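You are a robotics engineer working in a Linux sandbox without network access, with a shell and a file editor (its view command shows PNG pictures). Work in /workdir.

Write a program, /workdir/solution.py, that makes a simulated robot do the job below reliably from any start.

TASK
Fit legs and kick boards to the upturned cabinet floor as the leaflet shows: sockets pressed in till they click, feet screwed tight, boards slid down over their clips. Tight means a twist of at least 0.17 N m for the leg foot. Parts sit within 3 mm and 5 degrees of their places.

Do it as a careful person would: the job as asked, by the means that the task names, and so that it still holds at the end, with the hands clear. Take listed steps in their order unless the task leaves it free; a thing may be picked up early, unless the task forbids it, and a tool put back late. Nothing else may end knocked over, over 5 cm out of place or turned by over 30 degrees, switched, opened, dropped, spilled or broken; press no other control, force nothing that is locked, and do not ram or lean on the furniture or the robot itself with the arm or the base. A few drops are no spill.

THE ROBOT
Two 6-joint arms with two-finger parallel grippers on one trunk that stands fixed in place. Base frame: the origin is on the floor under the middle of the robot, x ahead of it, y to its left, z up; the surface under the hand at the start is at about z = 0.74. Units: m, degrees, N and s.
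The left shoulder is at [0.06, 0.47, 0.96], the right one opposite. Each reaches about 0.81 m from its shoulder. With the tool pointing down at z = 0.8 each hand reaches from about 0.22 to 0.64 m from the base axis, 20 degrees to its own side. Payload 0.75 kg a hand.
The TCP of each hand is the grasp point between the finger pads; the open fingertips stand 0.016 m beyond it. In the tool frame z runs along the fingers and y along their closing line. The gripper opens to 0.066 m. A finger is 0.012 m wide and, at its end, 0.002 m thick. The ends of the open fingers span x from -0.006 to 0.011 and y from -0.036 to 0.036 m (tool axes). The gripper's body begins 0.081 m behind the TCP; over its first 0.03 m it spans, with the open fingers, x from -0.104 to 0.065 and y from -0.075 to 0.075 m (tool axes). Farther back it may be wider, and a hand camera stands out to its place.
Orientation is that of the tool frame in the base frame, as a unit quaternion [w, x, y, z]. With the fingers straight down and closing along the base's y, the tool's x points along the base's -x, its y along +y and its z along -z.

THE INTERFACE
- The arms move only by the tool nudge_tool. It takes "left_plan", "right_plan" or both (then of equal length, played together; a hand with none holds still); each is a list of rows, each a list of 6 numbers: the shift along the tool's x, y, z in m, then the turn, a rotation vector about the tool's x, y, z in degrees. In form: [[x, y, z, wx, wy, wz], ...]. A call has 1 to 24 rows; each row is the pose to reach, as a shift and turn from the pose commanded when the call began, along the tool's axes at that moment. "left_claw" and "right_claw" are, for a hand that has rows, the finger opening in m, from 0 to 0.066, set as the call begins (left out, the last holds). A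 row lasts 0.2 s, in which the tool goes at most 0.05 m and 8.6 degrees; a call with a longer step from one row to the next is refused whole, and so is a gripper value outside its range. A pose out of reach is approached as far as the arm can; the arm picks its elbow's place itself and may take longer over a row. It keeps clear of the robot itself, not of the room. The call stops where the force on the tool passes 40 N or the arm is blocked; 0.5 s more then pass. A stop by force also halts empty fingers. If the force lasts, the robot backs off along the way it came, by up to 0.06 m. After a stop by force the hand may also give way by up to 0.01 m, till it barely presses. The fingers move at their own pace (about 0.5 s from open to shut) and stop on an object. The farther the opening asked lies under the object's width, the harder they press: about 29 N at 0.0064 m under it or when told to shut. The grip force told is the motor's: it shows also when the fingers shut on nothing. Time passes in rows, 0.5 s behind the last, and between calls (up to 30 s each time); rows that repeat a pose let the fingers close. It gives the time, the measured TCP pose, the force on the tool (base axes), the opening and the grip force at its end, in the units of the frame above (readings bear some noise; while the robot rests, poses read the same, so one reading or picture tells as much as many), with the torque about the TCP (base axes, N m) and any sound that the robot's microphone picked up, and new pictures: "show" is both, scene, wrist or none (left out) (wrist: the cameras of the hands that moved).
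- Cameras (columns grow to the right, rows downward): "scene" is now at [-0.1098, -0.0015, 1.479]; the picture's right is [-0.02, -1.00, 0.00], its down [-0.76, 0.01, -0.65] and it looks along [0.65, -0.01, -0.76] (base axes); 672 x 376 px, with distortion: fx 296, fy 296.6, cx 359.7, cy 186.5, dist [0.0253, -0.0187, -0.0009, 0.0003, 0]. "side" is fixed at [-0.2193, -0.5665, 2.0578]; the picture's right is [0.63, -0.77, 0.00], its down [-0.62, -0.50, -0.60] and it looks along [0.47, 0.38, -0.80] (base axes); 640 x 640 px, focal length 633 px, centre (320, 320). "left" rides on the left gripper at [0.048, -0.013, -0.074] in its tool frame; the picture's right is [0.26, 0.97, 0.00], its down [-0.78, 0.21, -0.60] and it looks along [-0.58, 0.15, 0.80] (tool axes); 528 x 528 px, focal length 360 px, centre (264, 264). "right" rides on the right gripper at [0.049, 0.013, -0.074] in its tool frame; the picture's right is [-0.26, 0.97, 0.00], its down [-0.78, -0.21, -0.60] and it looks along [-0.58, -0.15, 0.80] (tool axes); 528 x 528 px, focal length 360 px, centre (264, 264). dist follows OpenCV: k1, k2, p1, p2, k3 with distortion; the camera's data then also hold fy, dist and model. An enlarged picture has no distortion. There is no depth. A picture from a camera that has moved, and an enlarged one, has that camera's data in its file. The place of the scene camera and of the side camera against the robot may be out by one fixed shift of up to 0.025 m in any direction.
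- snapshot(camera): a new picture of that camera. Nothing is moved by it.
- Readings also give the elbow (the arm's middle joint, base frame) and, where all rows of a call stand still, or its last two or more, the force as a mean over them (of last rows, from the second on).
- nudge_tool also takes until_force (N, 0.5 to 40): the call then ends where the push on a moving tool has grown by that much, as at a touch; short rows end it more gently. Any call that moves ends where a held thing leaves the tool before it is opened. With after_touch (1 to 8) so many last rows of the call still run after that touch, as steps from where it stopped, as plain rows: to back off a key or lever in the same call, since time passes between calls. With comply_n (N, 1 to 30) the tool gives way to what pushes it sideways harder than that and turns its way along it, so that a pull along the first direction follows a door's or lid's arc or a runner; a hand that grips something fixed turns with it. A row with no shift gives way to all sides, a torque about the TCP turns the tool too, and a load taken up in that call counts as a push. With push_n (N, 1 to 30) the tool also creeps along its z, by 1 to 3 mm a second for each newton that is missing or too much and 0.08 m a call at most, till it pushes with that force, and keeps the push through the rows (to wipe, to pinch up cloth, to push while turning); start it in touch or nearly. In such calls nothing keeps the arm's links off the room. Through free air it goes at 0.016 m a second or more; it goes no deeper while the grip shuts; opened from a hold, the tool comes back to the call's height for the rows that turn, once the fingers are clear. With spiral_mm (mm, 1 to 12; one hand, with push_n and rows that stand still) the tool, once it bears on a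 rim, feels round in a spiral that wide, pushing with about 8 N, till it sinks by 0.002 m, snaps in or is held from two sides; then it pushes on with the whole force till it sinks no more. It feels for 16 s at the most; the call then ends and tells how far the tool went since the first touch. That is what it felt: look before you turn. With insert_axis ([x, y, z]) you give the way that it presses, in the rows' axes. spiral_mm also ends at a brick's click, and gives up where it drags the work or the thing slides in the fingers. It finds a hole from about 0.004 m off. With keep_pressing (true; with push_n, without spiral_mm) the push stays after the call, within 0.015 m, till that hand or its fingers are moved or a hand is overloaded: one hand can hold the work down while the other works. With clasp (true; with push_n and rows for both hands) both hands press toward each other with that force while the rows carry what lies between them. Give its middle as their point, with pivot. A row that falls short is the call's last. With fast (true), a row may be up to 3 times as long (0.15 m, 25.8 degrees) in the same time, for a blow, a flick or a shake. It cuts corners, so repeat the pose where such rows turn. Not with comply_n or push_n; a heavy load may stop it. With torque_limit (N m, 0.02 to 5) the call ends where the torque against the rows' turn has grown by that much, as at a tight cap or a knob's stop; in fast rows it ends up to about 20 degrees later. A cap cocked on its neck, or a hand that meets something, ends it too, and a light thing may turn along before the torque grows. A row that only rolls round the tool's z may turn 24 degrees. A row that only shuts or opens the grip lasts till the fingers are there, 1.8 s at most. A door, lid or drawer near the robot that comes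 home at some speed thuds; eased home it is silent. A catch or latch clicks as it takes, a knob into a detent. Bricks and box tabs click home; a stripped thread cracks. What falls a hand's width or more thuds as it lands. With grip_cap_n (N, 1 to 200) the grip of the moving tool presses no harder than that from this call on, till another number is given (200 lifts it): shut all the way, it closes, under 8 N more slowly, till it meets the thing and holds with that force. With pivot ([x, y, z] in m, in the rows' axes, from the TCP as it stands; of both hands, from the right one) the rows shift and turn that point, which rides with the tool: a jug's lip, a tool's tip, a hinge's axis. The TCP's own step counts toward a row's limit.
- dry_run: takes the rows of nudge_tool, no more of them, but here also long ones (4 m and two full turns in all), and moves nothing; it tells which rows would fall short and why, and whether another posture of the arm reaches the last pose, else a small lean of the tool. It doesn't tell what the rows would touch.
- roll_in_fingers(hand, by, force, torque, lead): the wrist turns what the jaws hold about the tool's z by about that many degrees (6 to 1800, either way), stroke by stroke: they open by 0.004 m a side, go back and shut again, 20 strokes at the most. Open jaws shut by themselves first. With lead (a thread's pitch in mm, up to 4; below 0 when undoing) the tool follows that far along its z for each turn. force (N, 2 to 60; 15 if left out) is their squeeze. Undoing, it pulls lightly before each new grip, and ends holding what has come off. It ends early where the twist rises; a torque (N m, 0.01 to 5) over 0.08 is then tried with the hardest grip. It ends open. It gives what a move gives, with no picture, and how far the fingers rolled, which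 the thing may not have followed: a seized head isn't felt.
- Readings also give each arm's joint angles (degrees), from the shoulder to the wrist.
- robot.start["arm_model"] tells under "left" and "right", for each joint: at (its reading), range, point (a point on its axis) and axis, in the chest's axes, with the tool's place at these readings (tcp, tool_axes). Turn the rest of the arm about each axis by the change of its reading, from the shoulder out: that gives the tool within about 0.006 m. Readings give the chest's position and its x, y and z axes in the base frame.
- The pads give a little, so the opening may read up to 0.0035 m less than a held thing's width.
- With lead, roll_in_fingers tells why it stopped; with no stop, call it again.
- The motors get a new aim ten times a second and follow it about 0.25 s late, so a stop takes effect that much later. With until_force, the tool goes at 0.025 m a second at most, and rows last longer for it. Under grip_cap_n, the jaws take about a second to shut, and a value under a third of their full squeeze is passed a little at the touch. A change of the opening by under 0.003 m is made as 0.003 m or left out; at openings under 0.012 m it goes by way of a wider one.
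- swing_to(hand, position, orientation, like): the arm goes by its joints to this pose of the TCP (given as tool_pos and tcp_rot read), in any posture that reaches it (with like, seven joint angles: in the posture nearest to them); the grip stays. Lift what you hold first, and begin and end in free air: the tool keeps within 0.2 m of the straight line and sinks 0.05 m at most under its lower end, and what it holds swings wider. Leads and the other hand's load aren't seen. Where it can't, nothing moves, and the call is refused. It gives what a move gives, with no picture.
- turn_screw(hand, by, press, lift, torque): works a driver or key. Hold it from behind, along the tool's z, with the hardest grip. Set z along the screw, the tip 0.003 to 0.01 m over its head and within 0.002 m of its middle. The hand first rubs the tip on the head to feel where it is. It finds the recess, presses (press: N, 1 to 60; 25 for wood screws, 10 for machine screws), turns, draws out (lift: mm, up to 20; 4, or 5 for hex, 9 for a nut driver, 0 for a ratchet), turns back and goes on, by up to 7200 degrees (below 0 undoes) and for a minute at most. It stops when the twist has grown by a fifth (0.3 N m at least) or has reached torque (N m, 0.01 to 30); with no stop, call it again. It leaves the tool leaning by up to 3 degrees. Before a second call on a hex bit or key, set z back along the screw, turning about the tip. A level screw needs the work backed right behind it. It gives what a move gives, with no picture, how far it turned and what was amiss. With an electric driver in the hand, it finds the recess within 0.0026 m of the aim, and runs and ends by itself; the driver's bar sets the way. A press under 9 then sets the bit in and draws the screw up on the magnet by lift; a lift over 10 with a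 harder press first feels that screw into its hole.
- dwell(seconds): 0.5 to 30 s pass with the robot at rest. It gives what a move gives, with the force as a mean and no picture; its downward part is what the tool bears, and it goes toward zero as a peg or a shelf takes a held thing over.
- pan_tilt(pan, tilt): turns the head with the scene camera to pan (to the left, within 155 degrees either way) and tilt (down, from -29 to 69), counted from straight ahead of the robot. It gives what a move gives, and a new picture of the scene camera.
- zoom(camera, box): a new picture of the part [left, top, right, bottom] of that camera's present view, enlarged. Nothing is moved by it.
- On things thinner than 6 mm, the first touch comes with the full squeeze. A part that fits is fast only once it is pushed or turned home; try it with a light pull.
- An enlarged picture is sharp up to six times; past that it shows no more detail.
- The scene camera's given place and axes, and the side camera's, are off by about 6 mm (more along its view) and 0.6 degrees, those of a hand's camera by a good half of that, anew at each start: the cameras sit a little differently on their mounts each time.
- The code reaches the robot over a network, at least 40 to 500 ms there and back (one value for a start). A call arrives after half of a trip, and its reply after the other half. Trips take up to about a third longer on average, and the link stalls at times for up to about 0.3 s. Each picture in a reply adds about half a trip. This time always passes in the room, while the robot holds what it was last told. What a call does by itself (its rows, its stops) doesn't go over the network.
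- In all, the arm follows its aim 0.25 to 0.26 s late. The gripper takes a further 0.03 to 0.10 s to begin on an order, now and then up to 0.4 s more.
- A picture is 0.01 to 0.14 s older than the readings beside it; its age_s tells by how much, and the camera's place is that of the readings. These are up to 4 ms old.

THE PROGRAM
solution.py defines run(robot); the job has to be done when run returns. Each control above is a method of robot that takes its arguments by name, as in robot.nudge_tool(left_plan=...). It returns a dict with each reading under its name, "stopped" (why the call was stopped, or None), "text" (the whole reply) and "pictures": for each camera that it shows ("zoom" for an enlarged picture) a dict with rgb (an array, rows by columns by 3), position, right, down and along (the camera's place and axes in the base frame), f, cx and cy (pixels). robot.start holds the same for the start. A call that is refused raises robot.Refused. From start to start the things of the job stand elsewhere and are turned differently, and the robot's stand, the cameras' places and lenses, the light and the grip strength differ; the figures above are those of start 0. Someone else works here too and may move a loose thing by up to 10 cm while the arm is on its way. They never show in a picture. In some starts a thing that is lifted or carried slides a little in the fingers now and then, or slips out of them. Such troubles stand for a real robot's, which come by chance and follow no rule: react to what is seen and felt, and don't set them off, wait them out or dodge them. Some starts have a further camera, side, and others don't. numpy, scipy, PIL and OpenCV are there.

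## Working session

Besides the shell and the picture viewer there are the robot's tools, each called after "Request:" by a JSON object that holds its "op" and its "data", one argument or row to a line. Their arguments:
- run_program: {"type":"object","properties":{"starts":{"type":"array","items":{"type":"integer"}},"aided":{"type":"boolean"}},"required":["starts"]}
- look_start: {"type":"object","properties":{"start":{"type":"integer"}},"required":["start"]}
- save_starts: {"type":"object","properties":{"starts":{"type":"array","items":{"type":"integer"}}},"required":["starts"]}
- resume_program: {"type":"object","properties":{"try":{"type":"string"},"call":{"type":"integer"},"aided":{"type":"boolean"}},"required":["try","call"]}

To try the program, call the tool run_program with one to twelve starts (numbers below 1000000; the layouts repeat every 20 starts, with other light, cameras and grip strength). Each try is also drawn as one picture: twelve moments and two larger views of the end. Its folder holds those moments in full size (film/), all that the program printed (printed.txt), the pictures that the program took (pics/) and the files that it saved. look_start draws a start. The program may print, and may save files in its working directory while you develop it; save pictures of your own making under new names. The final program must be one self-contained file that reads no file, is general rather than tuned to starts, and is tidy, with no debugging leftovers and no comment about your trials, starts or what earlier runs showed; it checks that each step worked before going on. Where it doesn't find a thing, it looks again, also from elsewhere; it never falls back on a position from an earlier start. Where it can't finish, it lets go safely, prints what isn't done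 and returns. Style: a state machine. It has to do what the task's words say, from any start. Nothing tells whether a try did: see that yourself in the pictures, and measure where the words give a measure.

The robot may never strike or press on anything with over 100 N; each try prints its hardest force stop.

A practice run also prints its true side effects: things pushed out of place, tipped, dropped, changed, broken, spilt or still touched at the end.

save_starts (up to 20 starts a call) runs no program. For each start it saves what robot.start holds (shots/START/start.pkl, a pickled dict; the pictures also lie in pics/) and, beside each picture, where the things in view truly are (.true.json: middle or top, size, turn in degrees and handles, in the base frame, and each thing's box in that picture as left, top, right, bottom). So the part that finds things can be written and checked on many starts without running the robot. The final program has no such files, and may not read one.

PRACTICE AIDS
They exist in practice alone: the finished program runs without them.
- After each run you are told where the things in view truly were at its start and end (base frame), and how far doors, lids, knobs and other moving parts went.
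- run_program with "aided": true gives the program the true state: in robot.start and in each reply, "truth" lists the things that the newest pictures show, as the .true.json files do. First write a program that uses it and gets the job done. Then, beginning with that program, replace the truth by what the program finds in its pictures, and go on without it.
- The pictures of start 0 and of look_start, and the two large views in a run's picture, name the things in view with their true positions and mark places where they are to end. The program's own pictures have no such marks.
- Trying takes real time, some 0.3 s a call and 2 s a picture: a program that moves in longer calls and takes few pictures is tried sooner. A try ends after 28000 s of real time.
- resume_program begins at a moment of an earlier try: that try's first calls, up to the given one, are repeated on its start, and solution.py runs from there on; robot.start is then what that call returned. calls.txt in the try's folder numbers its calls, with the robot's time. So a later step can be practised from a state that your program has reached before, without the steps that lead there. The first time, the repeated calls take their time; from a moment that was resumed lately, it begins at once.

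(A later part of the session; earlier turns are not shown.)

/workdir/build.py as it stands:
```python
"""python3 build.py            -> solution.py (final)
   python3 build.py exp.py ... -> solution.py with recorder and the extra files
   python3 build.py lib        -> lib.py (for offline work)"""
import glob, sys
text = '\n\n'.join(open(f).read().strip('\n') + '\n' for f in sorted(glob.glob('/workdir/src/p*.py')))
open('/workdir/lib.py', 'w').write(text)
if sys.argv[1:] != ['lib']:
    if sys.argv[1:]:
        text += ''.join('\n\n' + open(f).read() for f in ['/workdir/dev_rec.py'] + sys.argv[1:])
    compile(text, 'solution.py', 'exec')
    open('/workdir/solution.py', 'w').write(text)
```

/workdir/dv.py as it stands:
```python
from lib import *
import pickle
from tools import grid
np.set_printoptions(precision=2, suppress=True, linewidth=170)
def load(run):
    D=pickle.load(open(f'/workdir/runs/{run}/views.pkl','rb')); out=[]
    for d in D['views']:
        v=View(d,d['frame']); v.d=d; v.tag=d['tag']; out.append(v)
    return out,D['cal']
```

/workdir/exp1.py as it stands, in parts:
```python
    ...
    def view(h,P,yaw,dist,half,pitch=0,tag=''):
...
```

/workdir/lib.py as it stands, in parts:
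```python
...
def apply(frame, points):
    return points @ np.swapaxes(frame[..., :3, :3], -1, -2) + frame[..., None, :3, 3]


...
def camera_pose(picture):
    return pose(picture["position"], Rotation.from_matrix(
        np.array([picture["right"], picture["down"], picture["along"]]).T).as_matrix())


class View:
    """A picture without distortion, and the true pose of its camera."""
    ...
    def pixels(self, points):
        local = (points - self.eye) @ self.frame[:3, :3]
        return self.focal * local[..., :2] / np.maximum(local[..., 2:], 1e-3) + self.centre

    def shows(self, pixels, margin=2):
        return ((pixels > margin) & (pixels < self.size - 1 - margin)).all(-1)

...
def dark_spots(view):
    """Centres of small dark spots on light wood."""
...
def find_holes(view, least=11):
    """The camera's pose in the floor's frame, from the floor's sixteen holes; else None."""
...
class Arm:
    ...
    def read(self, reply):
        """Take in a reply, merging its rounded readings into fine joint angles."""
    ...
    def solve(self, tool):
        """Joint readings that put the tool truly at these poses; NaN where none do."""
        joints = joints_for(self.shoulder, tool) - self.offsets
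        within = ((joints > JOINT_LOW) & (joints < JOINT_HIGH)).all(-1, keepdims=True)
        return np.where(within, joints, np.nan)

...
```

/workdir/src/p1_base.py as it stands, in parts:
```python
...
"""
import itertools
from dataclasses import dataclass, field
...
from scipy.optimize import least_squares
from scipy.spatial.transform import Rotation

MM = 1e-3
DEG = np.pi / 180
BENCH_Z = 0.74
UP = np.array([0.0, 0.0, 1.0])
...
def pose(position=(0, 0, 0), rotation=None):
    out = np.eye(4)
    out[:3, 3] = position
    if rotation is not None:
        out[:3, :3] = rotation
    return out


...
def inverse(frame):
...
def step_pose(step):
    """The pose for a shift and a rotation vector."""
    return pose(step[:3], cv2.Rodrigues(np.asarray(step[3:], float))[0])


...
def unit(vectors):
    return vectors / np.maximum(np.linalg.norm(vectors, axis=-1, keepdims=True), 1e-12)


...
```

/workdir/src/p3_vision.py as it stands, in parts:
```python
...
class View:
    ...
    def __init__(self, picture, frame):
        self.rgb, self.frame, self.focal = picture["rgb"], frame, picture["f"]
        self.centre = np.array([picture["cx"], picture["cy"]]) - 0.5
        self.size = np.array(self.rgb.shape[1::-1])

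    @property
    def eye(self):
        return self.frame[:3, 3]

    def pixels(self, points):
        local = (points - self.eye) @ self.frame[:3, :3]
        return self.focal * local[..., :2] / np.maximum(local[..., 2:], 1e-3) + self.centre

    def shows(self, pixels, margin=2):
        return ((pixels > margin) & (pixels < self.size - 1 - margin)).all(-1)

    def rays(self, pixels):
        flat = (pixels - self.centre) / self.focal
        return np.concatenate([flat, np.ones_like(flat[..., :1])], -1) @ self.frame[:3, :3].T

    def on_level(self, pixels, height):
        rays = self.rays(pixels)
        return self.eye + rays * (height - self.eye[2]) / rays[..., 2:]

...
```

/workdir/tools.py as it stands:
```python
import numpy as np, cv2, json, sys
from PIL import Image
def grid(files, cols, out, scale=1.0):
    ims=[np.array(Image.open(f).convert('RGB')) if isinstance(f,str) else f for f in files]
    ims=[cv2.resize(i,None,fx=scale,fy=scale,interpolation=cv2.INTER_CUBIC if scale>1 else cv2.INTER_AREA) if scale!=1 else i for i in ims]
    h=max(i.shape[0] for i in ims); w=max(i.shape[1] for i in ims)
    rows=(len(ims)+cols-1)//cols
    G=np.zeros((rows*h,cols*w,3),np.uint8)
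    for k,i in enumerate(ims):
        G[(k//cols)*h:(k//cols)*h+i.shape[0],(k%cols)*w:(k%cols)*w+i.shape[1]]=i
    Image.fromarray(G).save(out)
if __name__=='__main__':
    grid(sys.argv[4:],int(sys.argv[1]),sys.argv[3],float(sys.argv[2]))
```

View /workdir/tmp/a.png

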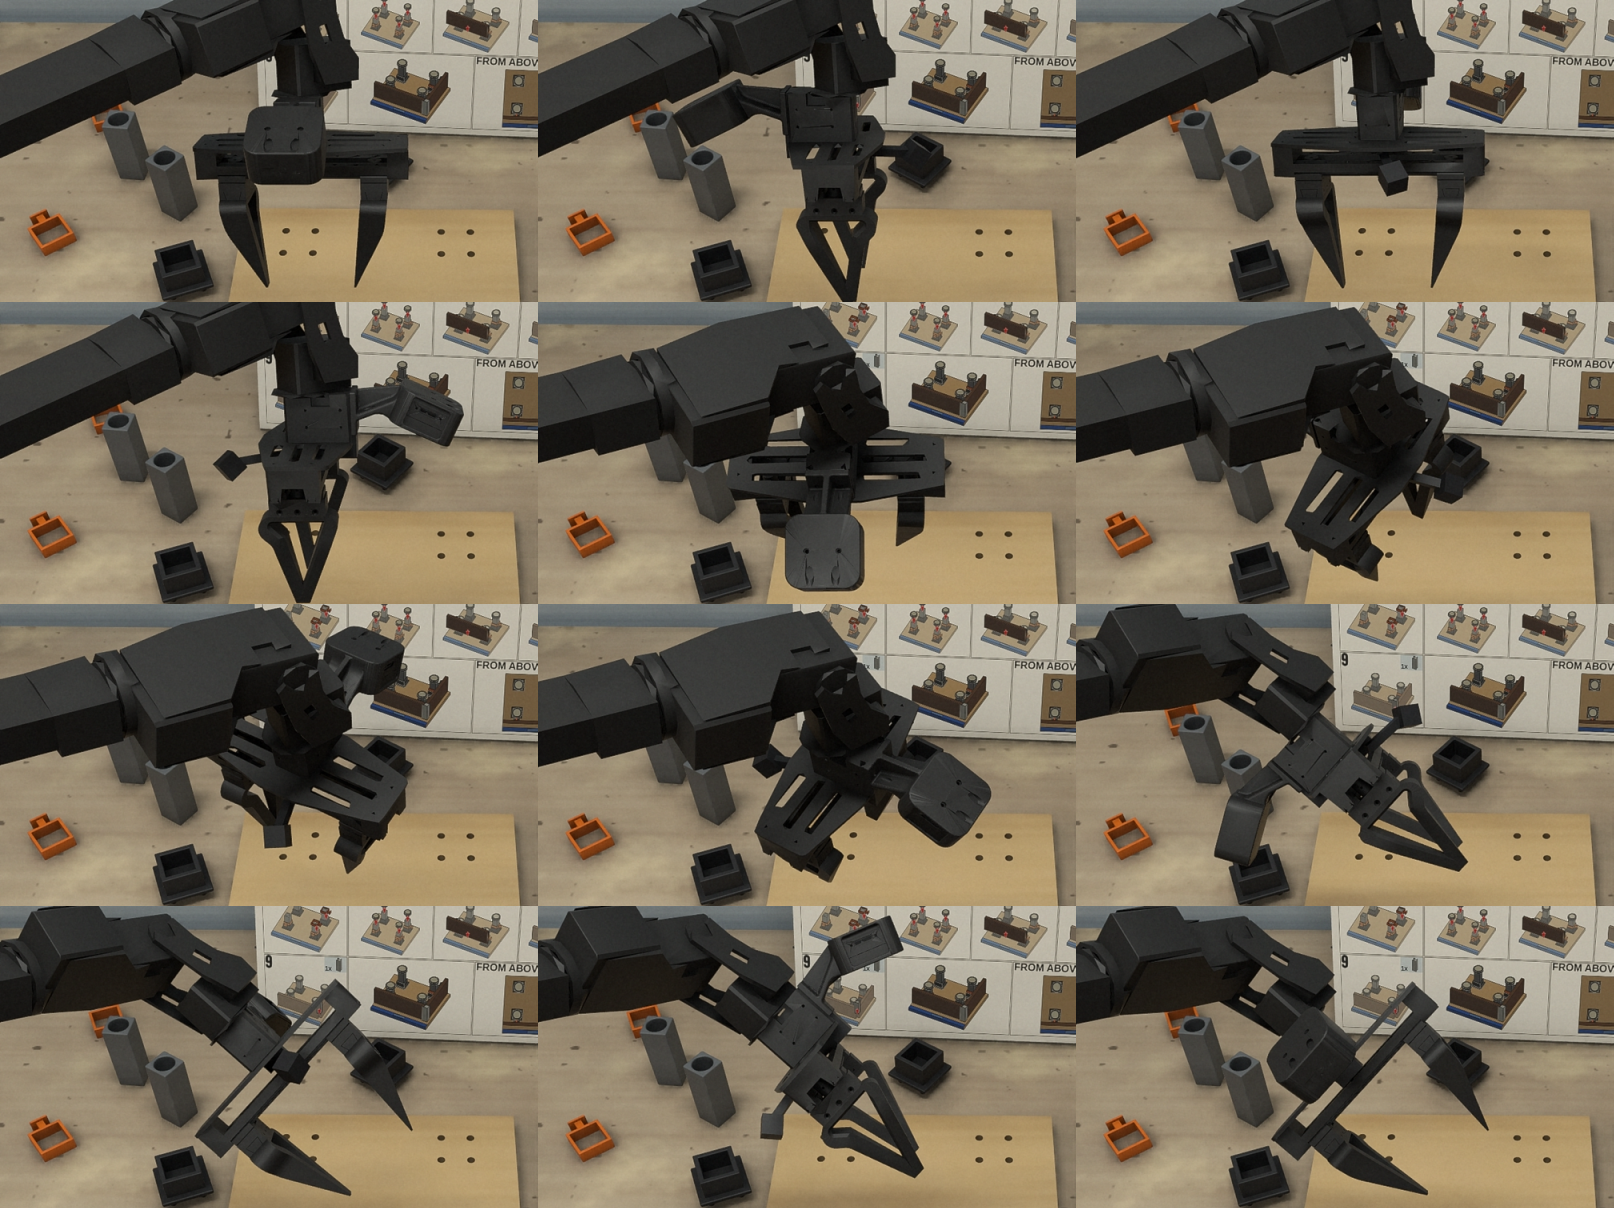

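View /workdir/tmp/b.png

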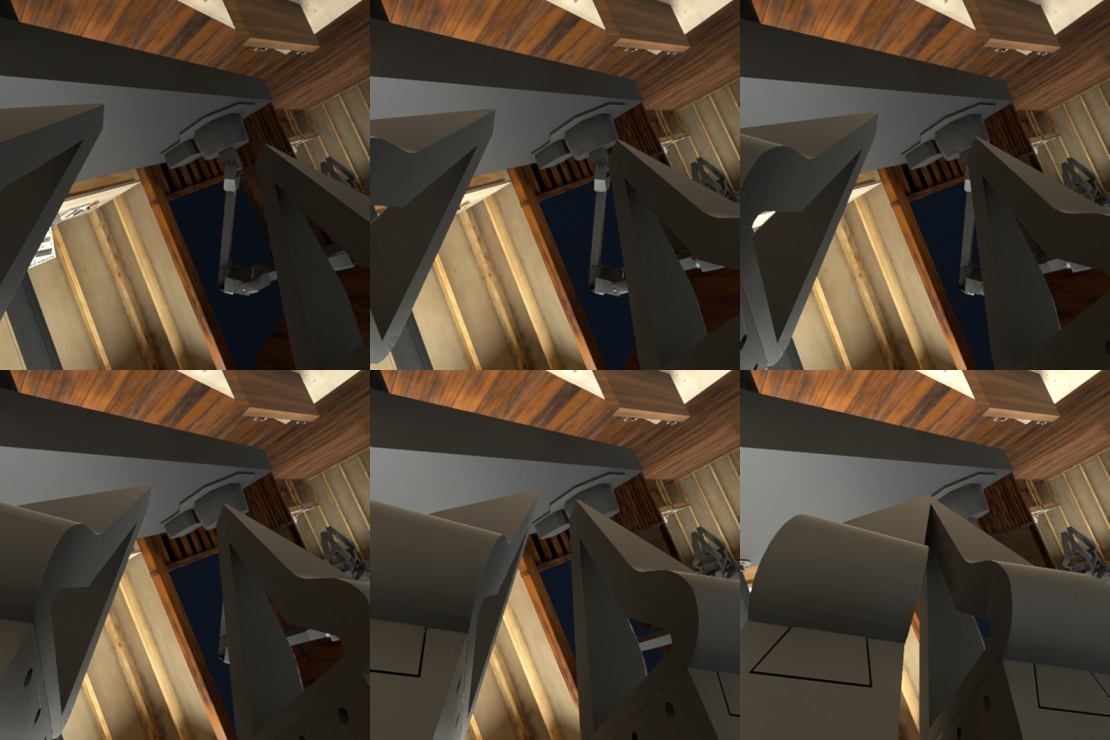

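```bash
cd /workdir && cat > carve.py <<'EOF'
from dv import *
V,cal=load('012_start0'); H=[v for v in V if v.tag=='hand']
xs=np.arange(-120,90,1.5);ys=np.arange(-100,100,1.5);zs=np.arange(-200,25,1.5)
G=np.stack(np.meshgrid(xs,ys,zs,indexing='ij'),-1).reshape(-1,3).astype(np.float32)*1e-3
miss=np.zeros(len(G),np.int8)
for v in H:
    m=(v.rgb.max(2)<95)&(v.rgb.max(2).astype(int)-v.rgb.min(2)<22)
    m=cv2.morphologyEx(m.astype(np.uint8),cv2.MORPH_CLOSE,np.ones((3,3)))>0
    k=np.where(miss<3)[0]; p=v.pixels(apply(v.d['tool'],G[k])); ok=v.shows(p,0); p=np.round(p[ok]).astype(int)
    miss[k[ok]]+=~m[p[:,1],p[:,0]]
O=(miss<3).reshape(len(xs),len(ys),len(zs)); np.savez('tmp/hull.npz',O=O,xs=xs,ys=ys,zs=zs)
def pic(M,a,b):
    I=cv2.resize((255-np.clip(M,0,1)*120-np.clip(M,0,40)*3).astype(np.uint8).T,None,fx=4,fy=4,interpolation=cv2.INTER_NEAREST); I=np.dstack([I]*3).copy()
    for t in range(-200,101,20):
        u=int((t-a[0])/1.5*4+2); w=int((t-b[0])/1.5*4+2); c=(255,0,0) if t==0 else (100,160,255)
        cv2.line(I,(u,0),(u,999),c,1); cv2.line(I,(0,w),(999,w),c,1); cv2.putText(I,str(t),(u+1,10),0,.35,(0,0,200)); cv2.putText(I,str(t),(0,w-1),0,.35,(0,0,200))
    return I
grid([pic(O.sum(1),xs,zs),pic(O.sum(0),ys,zs),pic(O[:,:,zs>-150].sum(2),xs,ys)],3,'tmp/a.png')
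for z in range(14,-100,-6):
    S=O[:,:,np.argmin(abs(zs-z))]; o=[]
    for half in (ys>22,ys<-22):
        T=S[:,half]
        if T.any(): o.append((xs[T.any(1)][[0,-1]],ys[half][T.any(0)][[0,-1]]))
    print(z,*[str(list(map(float,np.ravel(a)))) for a in o])
EOF
python3 carve.py; ls runs/012_start0/pics | sed -n 9,34p | tr '\n' ' '
```

```text
14
8
2 [-1.5, 7.5, 35.0, 36.5] [-1.5, 6.0, -37.0, -35.5]
-4 [-4.5, 9.0, 35.0, 39.5] [-4.5, 7.5, -40.0, -35.5]
-10 [-7.5, 12.0, 36.5, 42.5] [-9.0, 10.5, -43.0, -35.5]
-16 [-10.5, 13.5, 36.5, 45.5] [-12.0, 13.5, -46.0, -35.5]
-22 [-13.5, 15.0, 36.5, 48.5] [-15.0, 15.0, -47.5, -35.5]
-28 [-15.0, 16.5, 36.5, 51.5] [-18.0, 16.5, -50.5, -37.0]
-34 [-18.0, 18.0, 36.5, 53.0] [-19.5, 18.0, -53.5, -37.0]
-40 [-21.0, 21.0, 38.0, 54.5] [-21.0, 21.0, -55.0, -38.5]
-46 [-22.5, 24.0, 38.0, 56.0] [-22.5, 22.5, -55.0, -38.5]
-52 [-25.5, 25.5, 39.5, 59.0] [-22.5, 25.5, -58.0, -38.5]
-58 [-27.0, 25.5, 41.0, 59.0] [-24.0, 25.5, -59.5, -40.0]
-64 [-19.5, 22.5, 38.0, 63.5] [-22.5, 21.0, -64.0, -38.5]
-70 [-21.0, 24.0, 38.0, 65.0] [-24.0, 19.5, -64.0, -37.0]
-76 [-24.0, 25.5, 24.5, 68.0] [-24.0, 22.5, -68.5, -25.0]
-82 [-22.5, 24.0, 23.0, 75.5] [-25.5, 22.5, -74.5, -23.5]
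-88 [-18.0, 24.0, 23.0, 74.0] [-24.0, 55.5, -74.5, -23.5]
-94 [-28.5, 25.5, 23.0, 74.0] [-22.5, 24.0, -74.5, -23.5]
003_scene.json 003_scene.png 004_zoom.json 004_zoom.png 005_zoom.json 005_zoom.png 008_left.json 008_left.png 010_left.json 010_left.png 012_left.json 012_left.png 014_left.json 014_left.png 017_left.json 017_left.png 019_left.json 019_left.png 022_left.json 022_left.png 024_left.json 024_left.png 031_right.json 031_right.png 033_right.json 033_right.png 
```

View /workdir/tmp/a.png

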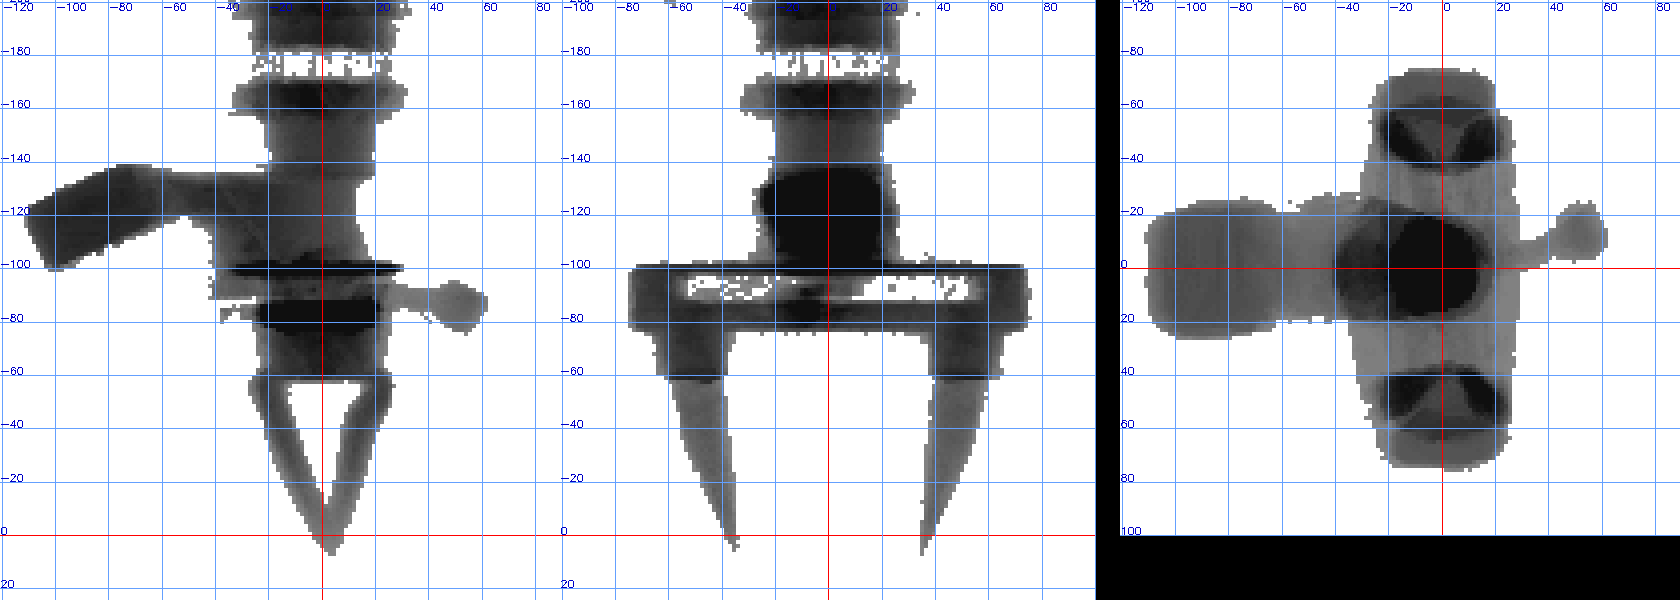

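```bash
cd /workdir
cd runs/012_start0/pics; python3 ../../../tools.py 4 .6 /workdir/tmp/a.png 008_left.png 010_left.png 012_left.png 014_left.png 017_left.png 019_left.png 022_left.png 024_left.png; cd /workdir; python3 - <<'EOF'
from dv import *
import json,glob
from PIL import Image
for n in (8,10,12,14,17,19,22,24):
    p=json.load(open(f'runs/012_start0/pics/{n:03d}_left.json')); p['rgb']=np.array(Image.open(f'runs/012_start0/pics/{n:03d}_left.png').convert('RGB'))
    v=View(p,camera_pose(p)); print(n,len(dark_spots(v)),find_holes(v) is not None)
EOF
```

```text
8 11 True
10 13 False
12 15 True
14 13 True
17 10 False
19 9 False
22 14 False
24 14 False
```

View /workdir/tmp/a.png

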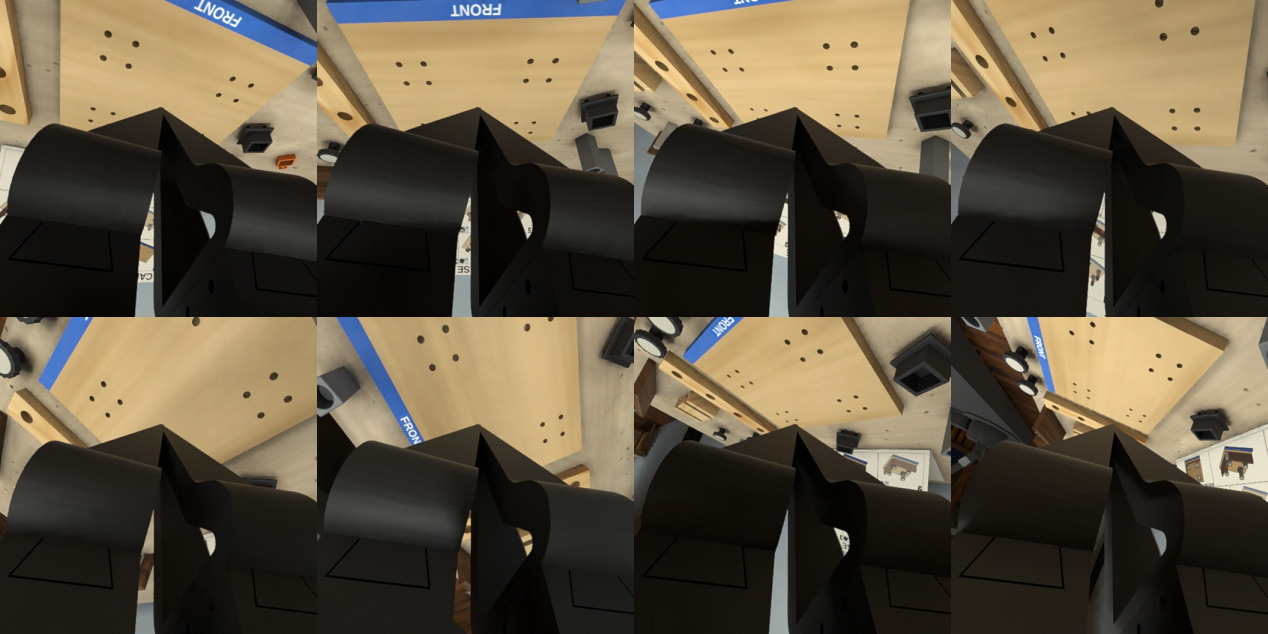

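```bash
cd /workdir && cat > src/p2_shapes.py <<'EOF'
# ---------------------------------------------------------------- shapes

class Hulls:
    """Convex solids, each kept as its bounding planes."""

    def __init__(self, clouds):
        self.clouds = [np.asarray(cloud, float) for cloud in clouds]
        planes = [np.unique(ConvexHull(cloud).equations.round(8), axis=0) for cloud in self.clouds]
        self.firsts = np.cumsum([0] + [len(one) for one in planes[:-1]])
        planes = np.concatenate(planes)
        self.normals, self.levels = planes[:, :3].T, planes[:, 3]
        self.corners = np.concatenate(self.clouds)
        self.low, self.high = self.corners.min(0), self.corners.max(0)
        self.middle = (self.low + self.high) / 2
        self.radius = np.linalg.norm(self.corners - self.middle, axis=1).max()

    def distance(self, points):
        """A lower bound of each point's distance; negative inside."""
        return np.maximum.reduceat(points @ self.normals + self.levels, self.firsts, -1).min(-1)

    def hides(self, points, eye, margin=0.0):
        """Whether a solid, grown by the margin, lies between each point and the eye."""
        heights = points @ self.normals + self.levels - margin
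        rates = (eye - points) @ self.normals
        rates[abs(rates) < 1e-12] = 1e-12
        shares = -heights / rates
        enter = np.maximum.reduceat(np.where(rates < 0, shares, 0), self.firsts, -1)
        leave = np.minimum.reduceat(np.where(rates > 0, shares, 1), self.firsts, -1)
        return (np.maximum(enter, 0) < np.minimum(leave, 1)).any(-1)


@dataclass
class Prism:
    """An upright prism over a counter-clockwise outline."""
    outline: np.ndarray
    bottom: float
    top: float
    round: bool = False

    def corners(self):
        return np.array([[x, y, z] for x, y in self.outline for z in (self.bottom, self.top)])

    def edges(self, spacing):
        """Rows of a point on an edge, the two faces' normals, and whether the edge is smooth."""
        following = np.roll(self.outline, -1, 0)
        normals = unit(np.c_[(following - self.outline)[:, ::-1] * [1, -1], np.zeros(len(following))])
        rows = []
        for k, (one, other) in enumerate(zip(self.outline, following)):
            rows += [np.r_[point, normals[k], sign * UP, 0]
                     for sign, z in ((-1, self.bottom), (1, self.top))
                     for point in along(np.r_[one, z], np.r_[other, z], spacing)]
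            rows += [np.r_[point, normals[k - 1], normals[k], self.round]
                     for point in along(np.r_[one, self.bottom], np.r_[one, self.top], spacing)]
        return np.array(rows)


def along(one, other, spacing):
    count = max(1, round(np.linalg.norm(other - one) / spacing))
    return one + (other - one) * (np.arange(count)[:, None] + 0.5) / count


def box(x, y, z):
    """A box from its spans in millimetres; a single number spans both ways."""
    (x0, x1), (y0, y1), (z0, z1) = (np.sort(span if np.ndim(span) else (-span, span)) * MM for span in (x, y, z))
    return Prism(np.array([[x0, y0], [x1, y0], [x1, y1], [x0, y1]]), z0, z1)


def rod(radius, z, x=0.0, y=0.0, sides=16):
    angles = np.arange(sides) * 2 * np.pi / sides
    radius = radius * 2 / (1 + np.cos(np.pi / sides))
    return Prism((np.c_[np.cos(angles), np.sin(angles)] * radius + [x, y]) * MM, z[0] * MM, z[1] * MM, True)


def tube(inner, outer, z):
    return [box(*spans, z) for sign in (-1, 1)
            for spans in (((sign * inner, sign * outer), outer), (outer, (sign * inner, sign * outer)))]


class Shape(Hulls):
    """A rigid thing made of prisms, with the edges by which it is seen."""

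    def __init__(self, prisms, fillet=0.0, rings=(), spacing=2.0):
        super().__init__([prism.corners() for prism in prisms])
        rows = np.concatenate([prism.edges(spacing * MM) for prism in prisms])
        point, one, other = rows[:, :3], rows[:, 3:6], rows[:, 6:9]
        beside, across, beyond = (self.distance(point + 0.05 * MM * unit(way)) < 0
                                  for way in (one - other, other - one, one + other))
        smooth = rows[:, 9] > 0
        convex = ~beyond & (smooth | ~beside & ~across)
        concave = beyond & (beside != across) & ~smooth
        rows[concave & beside, 3:6] *= -1
        rows[concave & across, 6:9] *= -1
        rows = np.c_[rows, convex, convex * ~smooth * fillet * MM][convex | concave]
        for radius, x, y, z in rings:
            angles = np.linspace(0, 2 * np.pi, max(8, round(2 * np.pi * radius / spacing)), endpoint=False)
            spokes = np.c_[np.cos(angles), np.sin(angles), np.zeros(len(angles))]
            rows = np.r_[rows, [np.r_[(radius * spoke + [x, y, z]) * MM, UP, unit(UP + 0.01 * spoke), 0, 0, 0]
                                for spoke in spokes]]
        _, self.kept = np.unique(rows[:, :3].round(5), axis=0, return_index=True)
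        rows = rows[np.sort(self.kept)]
        self.points, self.faces = rows[:, :3], rows[:, 3:9].reshape(-1, 2, 3)
        self.smooth, self.convex, self.fillets = rows[:, 9] > 0, rows[:, 10] > 0, rows[:, 11:]
        self.tangents = unit(np.cross(self.faces[:, 0], self.faces[:, 1]))

    def outline(self, eye):
        """Points and directions of the edges seen from an eye, and which of them are contours."""
        sight = unit(eye - self.points)
        facing = (self.faces @ sight[..., None])[..., 0]
        contour = (facing.prod(1) < 0) & self.convex
        outward = self.faces.sum(1)
        sideways = unit(np.cross(self.tangents, sight))
        sideways *= np.sign((sideways * outward).sum(1, keepdims=True))
        seen = contour | ((facing.min(1) > 0.12) & ~self.smooth)
        seen[seen] = ~self.hides(self.points[seen] + 0.1 * MM * outward[seen], eye)
        points = self.points + self.fillets * (np.where(contour[:, None], sideways, unit(outward)) - outward)
        return np.flatnonzero(seen), points[seen], sideways[seen], contour[seen]


def finger(side, opening):
    """The corners of a finger's blade and of its root, in the tool's frame."""
    sections = np.array([[16, 1, 4, 0, 2.5], [-3, -6, 11, 1, 7], [-30, -18, 19, 3, 19], [-54, -27, 27, 5, 26],
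                         [-62, -27, 27, 5, 28], [-82, -24, 24, 4, 33]]) * MM
    corners = np.array([[[x, side * (opening / 2 + y), z] for x in spans[:2] for y in spans[2:]]
                        for z, *spans in sections])
    return [corners[:4].reshape(-1, 3), corners[3:].reshape(-1, 3)]


def hand_body(side):
    return [part.corners() for part in (box(28, 76, (-106, -79)), box((26, 64), (2 * side, -25 * side), (-99, -75)),
                                        box((-118, -40), 27, (-142, -101)), box((-42, 30), 30, (-215, -90)))]


FLOOR_Z = BENCH_Z + 18 * MM
CORNERS = np.array([[-1, 1, 0], [-1, -1, 0], [1, -1, 0], [1, 1, 0]])
LEGS = CORNERS * [65 * MM, 85 * MM, 0]
HOLES = (LEGS[:, None] + CORNERS * 16 * MM).reshape(-1, 3)
EOF
sed -i 's/^from scipy.spatial.transform import Rotation/from scipy.spatial import ConvexHull\nfrom scipy.spatial.transform import Rotation/' src/p1_base.py
python3 - <<'EOF'
s=open('/workdir/src/p3_vision.py').read()
s=s.replace('''        self.size = np.array(self.rgb.shape[1::-1])
''','''        self.size = np.array(self.rgb.shape[1::-1])
        self.screens = []

    @functools.cached_property
    def shades(self):
        return np.log(cv2.GaussianBlur(self.rgb.astype(np.float32), (0, 0), 0.7) + 14)

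    def sample(self, image, pixels):
        flat = pixels.reshape(-1, pixels.shape[-2], 2).astype(np.float32)
        values = cv2.remap(image, flat, None, cv2.INTER_LINEAR, borderMode=cv2.BORDER_REPLICATE)
        return values.reshape(pixels.shape[:-1] + (-1,))

    def clear(self, points, others=()):
        """Which points are in the picture, and hidden neither by the hand nor by other things."""
        seen = self.shows(self.pixels(points))
        for hulls, frame, margin in [*self.screens, *others]:
            back = inverse(frame)
            seen[seen] = ~hulls.hides(apply(back, points[seen]), apply(back, self.eye[None])[0], margin)
        return seen
''')
s+='''

class Trace:
    """A shape's edges in one view, each with the steps of colour that lie across it."""

    def __init__(self, view, shape, frame, reach, others=()):
        index, points, sideways, contour = shape.outline(apply(inverse(frame), view.eye[None])[0])
        seen = view.clear(apply(frame, points), others)
        self.view, self.index, self.points, self.contour = view, index[seen], points[seen], contour[seen]
        if not seen.any():
            return
        world = apply(frame, self.points)
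        self.pixels = view.pixels(world)
        ways = unit(view.pixels(world + MM * shape.tangents[self.index] @ frame[:3, :3].T) - self.pixels)
        self.normals = ways[:, ::-1] * [1, -1]
        across = ((view.pixels(world + MM * sideways[seen] @ frame[:3, :3].T) - self.pixels) * self.normals).sum(1)
        self.normals *= np.where(across < 0, -1, 1)[:, None]
        self.scale = view.focal / np.median((world - view.eye) @ view.frame[:3, 2])
        steps = np.arange(-round(reach * self.scale) - 3, round(reach * self.scale) + 4)
        line = self.pixels[:, None] + steps[:, None] * self.normals[:, None]
        spread = max(1.0, 0.5 * MM * self.scale)
        profile = np.mean([view.sample(view.shades, line + k * spread * ways[:, None]) for k in (-1, 0, 1)], 0)
        slope = np.linalg.norm(profile[:, 2:] - profile[:, :-2], axis=-1) / 2
        before, here, after = slope[:, :-2], slope[:, 1:-1], slope[:, 2:]
        self.places = steps[2:-2] + np.clip((after - before) / np.maximum(4 * here - 2 * (before + after), 1e-6), -1, 1)
        self.strengths = (here > before) * (here >= after) * here ** 2 / (here ** 2 + 0.06 ** 2)

    def misses(self, frame):
        return ((self.view.pixels(apply(frame, self.points)) - self.pixels) * self.normals).sum(1)

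    def pull(self, frame, blur):
        """For each edge point, the way in metres to the likeliest step, and its weight."""
        gaps = self.places - self.misses(frame)[:, None]
        likely = self.strengths * np.exp(-0.5 * (gaps / max(blur * self.scale, 0.7)) ** 2)
        best = np.arange(len(gaps)), likely.argmax(1)
        return gaps[best] / self.scale, likely[best]


LEVEL = (0, 1, 5)
FREE = (0, 1, 2, 3, 4, 5)


def fit_shape(shape, frame, views, free=LEVEL, blurs=(2.0, 1.0, 0.5, 0.3), others=(), slack=(5 * MM, 6 * DEG)):
    """Move a shape onto its edges in the views; give its pose and the share of edges found."""
    basis = np.eye(6)[list(free)]
    middle = pose(apply(frame, shape.middle[None])[0])
    stiffness = np.diag((0.3 * MM / (basis @ np.repeat(slack, 3))) ** 2)
    values, start, share = np.zeros(len(basis)), inverse(middle) @ frame, 0.0

    def moved(values):
        return middle @ step_pose(values @ basis) @ start

    for blur in np.array(blurs) * MM:
        traces = [Trace(view, shape, moved(values), 2.5 * blur, others) for view in views]
        traces = [trace for trace in traces if len(trace.index) > 5]
        if not traces:
            return frame, 0.0
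        rates = np.concatenate([np.array([trace.misses(moved(values + 1e-5 * step)) for step in np.eye(len(basis))]).T
                                / (1e-5 * trace.scale) for trace in traces])
        trust = np.concatenate([np.where(trace.contour, 1.0, 0.5) for trace in traces])
        for _ in range(4):
            gaps, weights = np.concatenate([trace.pull(moved(values), blur) for trace in traces], 1)
            weighted = rates.T * weights * trust
            values = values + np.linalg.solve(weighted @ rates + stiffness, weighted @ gaps - stiffness @ values)
        share = np.average(weights, weights=trust)
    return moved(values), share
'''
open('/workdir/src/p3_vision.py','w').write(s)
s=open('/workdir/src/p1_base.py').read().replace('import itertools','import functools\nimport itertools'); open('/workdir/src/p1_base.py','w').write(s)
EOF
python3 build.py lib; cat >> dv.py <<'EOF'
def fingers(v,m=1.0*MM):
    if 'gap' in v.d and v.tag!='hand': v.screens=[(Hulls(finger(1,v.d['gap'])+finger(-1,v.d['gap'])),v.d['tool'],m)]
def draw(v,items,k=1,others=()):
    I=cv2.resize(np.clip((v.rgb/255.)**.7*255,0,255).astype(np.uint8),None,fx=k,fy=k,interpolation=cv2.INTER_CUBIC)
    for shape,frame in items:
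        i,p,s,c=shape.outline(apply(inverse(frame),v.eye[None])[0]); w=apply(frame,p); ok=v.clear(w,others)
        for q,cc in zip(v.pixels(w[ok]),c[ok]): cv2.circle(I,tuple((((q+.5)*k-.5)*16).astype(int)),16,(0,255,0) if cc else (255,0,255),-1,cv2.LINE_AA,4)
    return I
EOF
python3 - <<'EOF'
from dv import *
V,cal=load('012_start0'); out=[]
for v in [v for v in V if v.tag=='fingers'][::2]+[v for v in V if v.tag=='wide corner trim'][:3]:
    fingers(v,0); yy,xx=np.mgrid[:528:2,:528:2]; P=v.eye+v.rays(np.stack([xx,yy],-1).reshape(-1,2).astype(float))*.3
    m=(~v.clear(P)).reshape(264,264).astype(np.uint8); I=np.clip((v.rgb/255.)**.6*255,0,255).astype(np.uint8)
    cv2.drawContours(I,[c*2 for c in cv2.findContours(m,cv2.RETR_LIST,cv2.CHAIN_APPROX_NONE)[0]],-1,(0,255,0),1); out.append(I)
grid(out,3,'tmp/a.png',.8)
grid([v.rgb for v in V if v.tag in('corner trim','long kick board','short kick board')],6,'tmp/b.png',.55)
EOF
```

```text
(no output)
```

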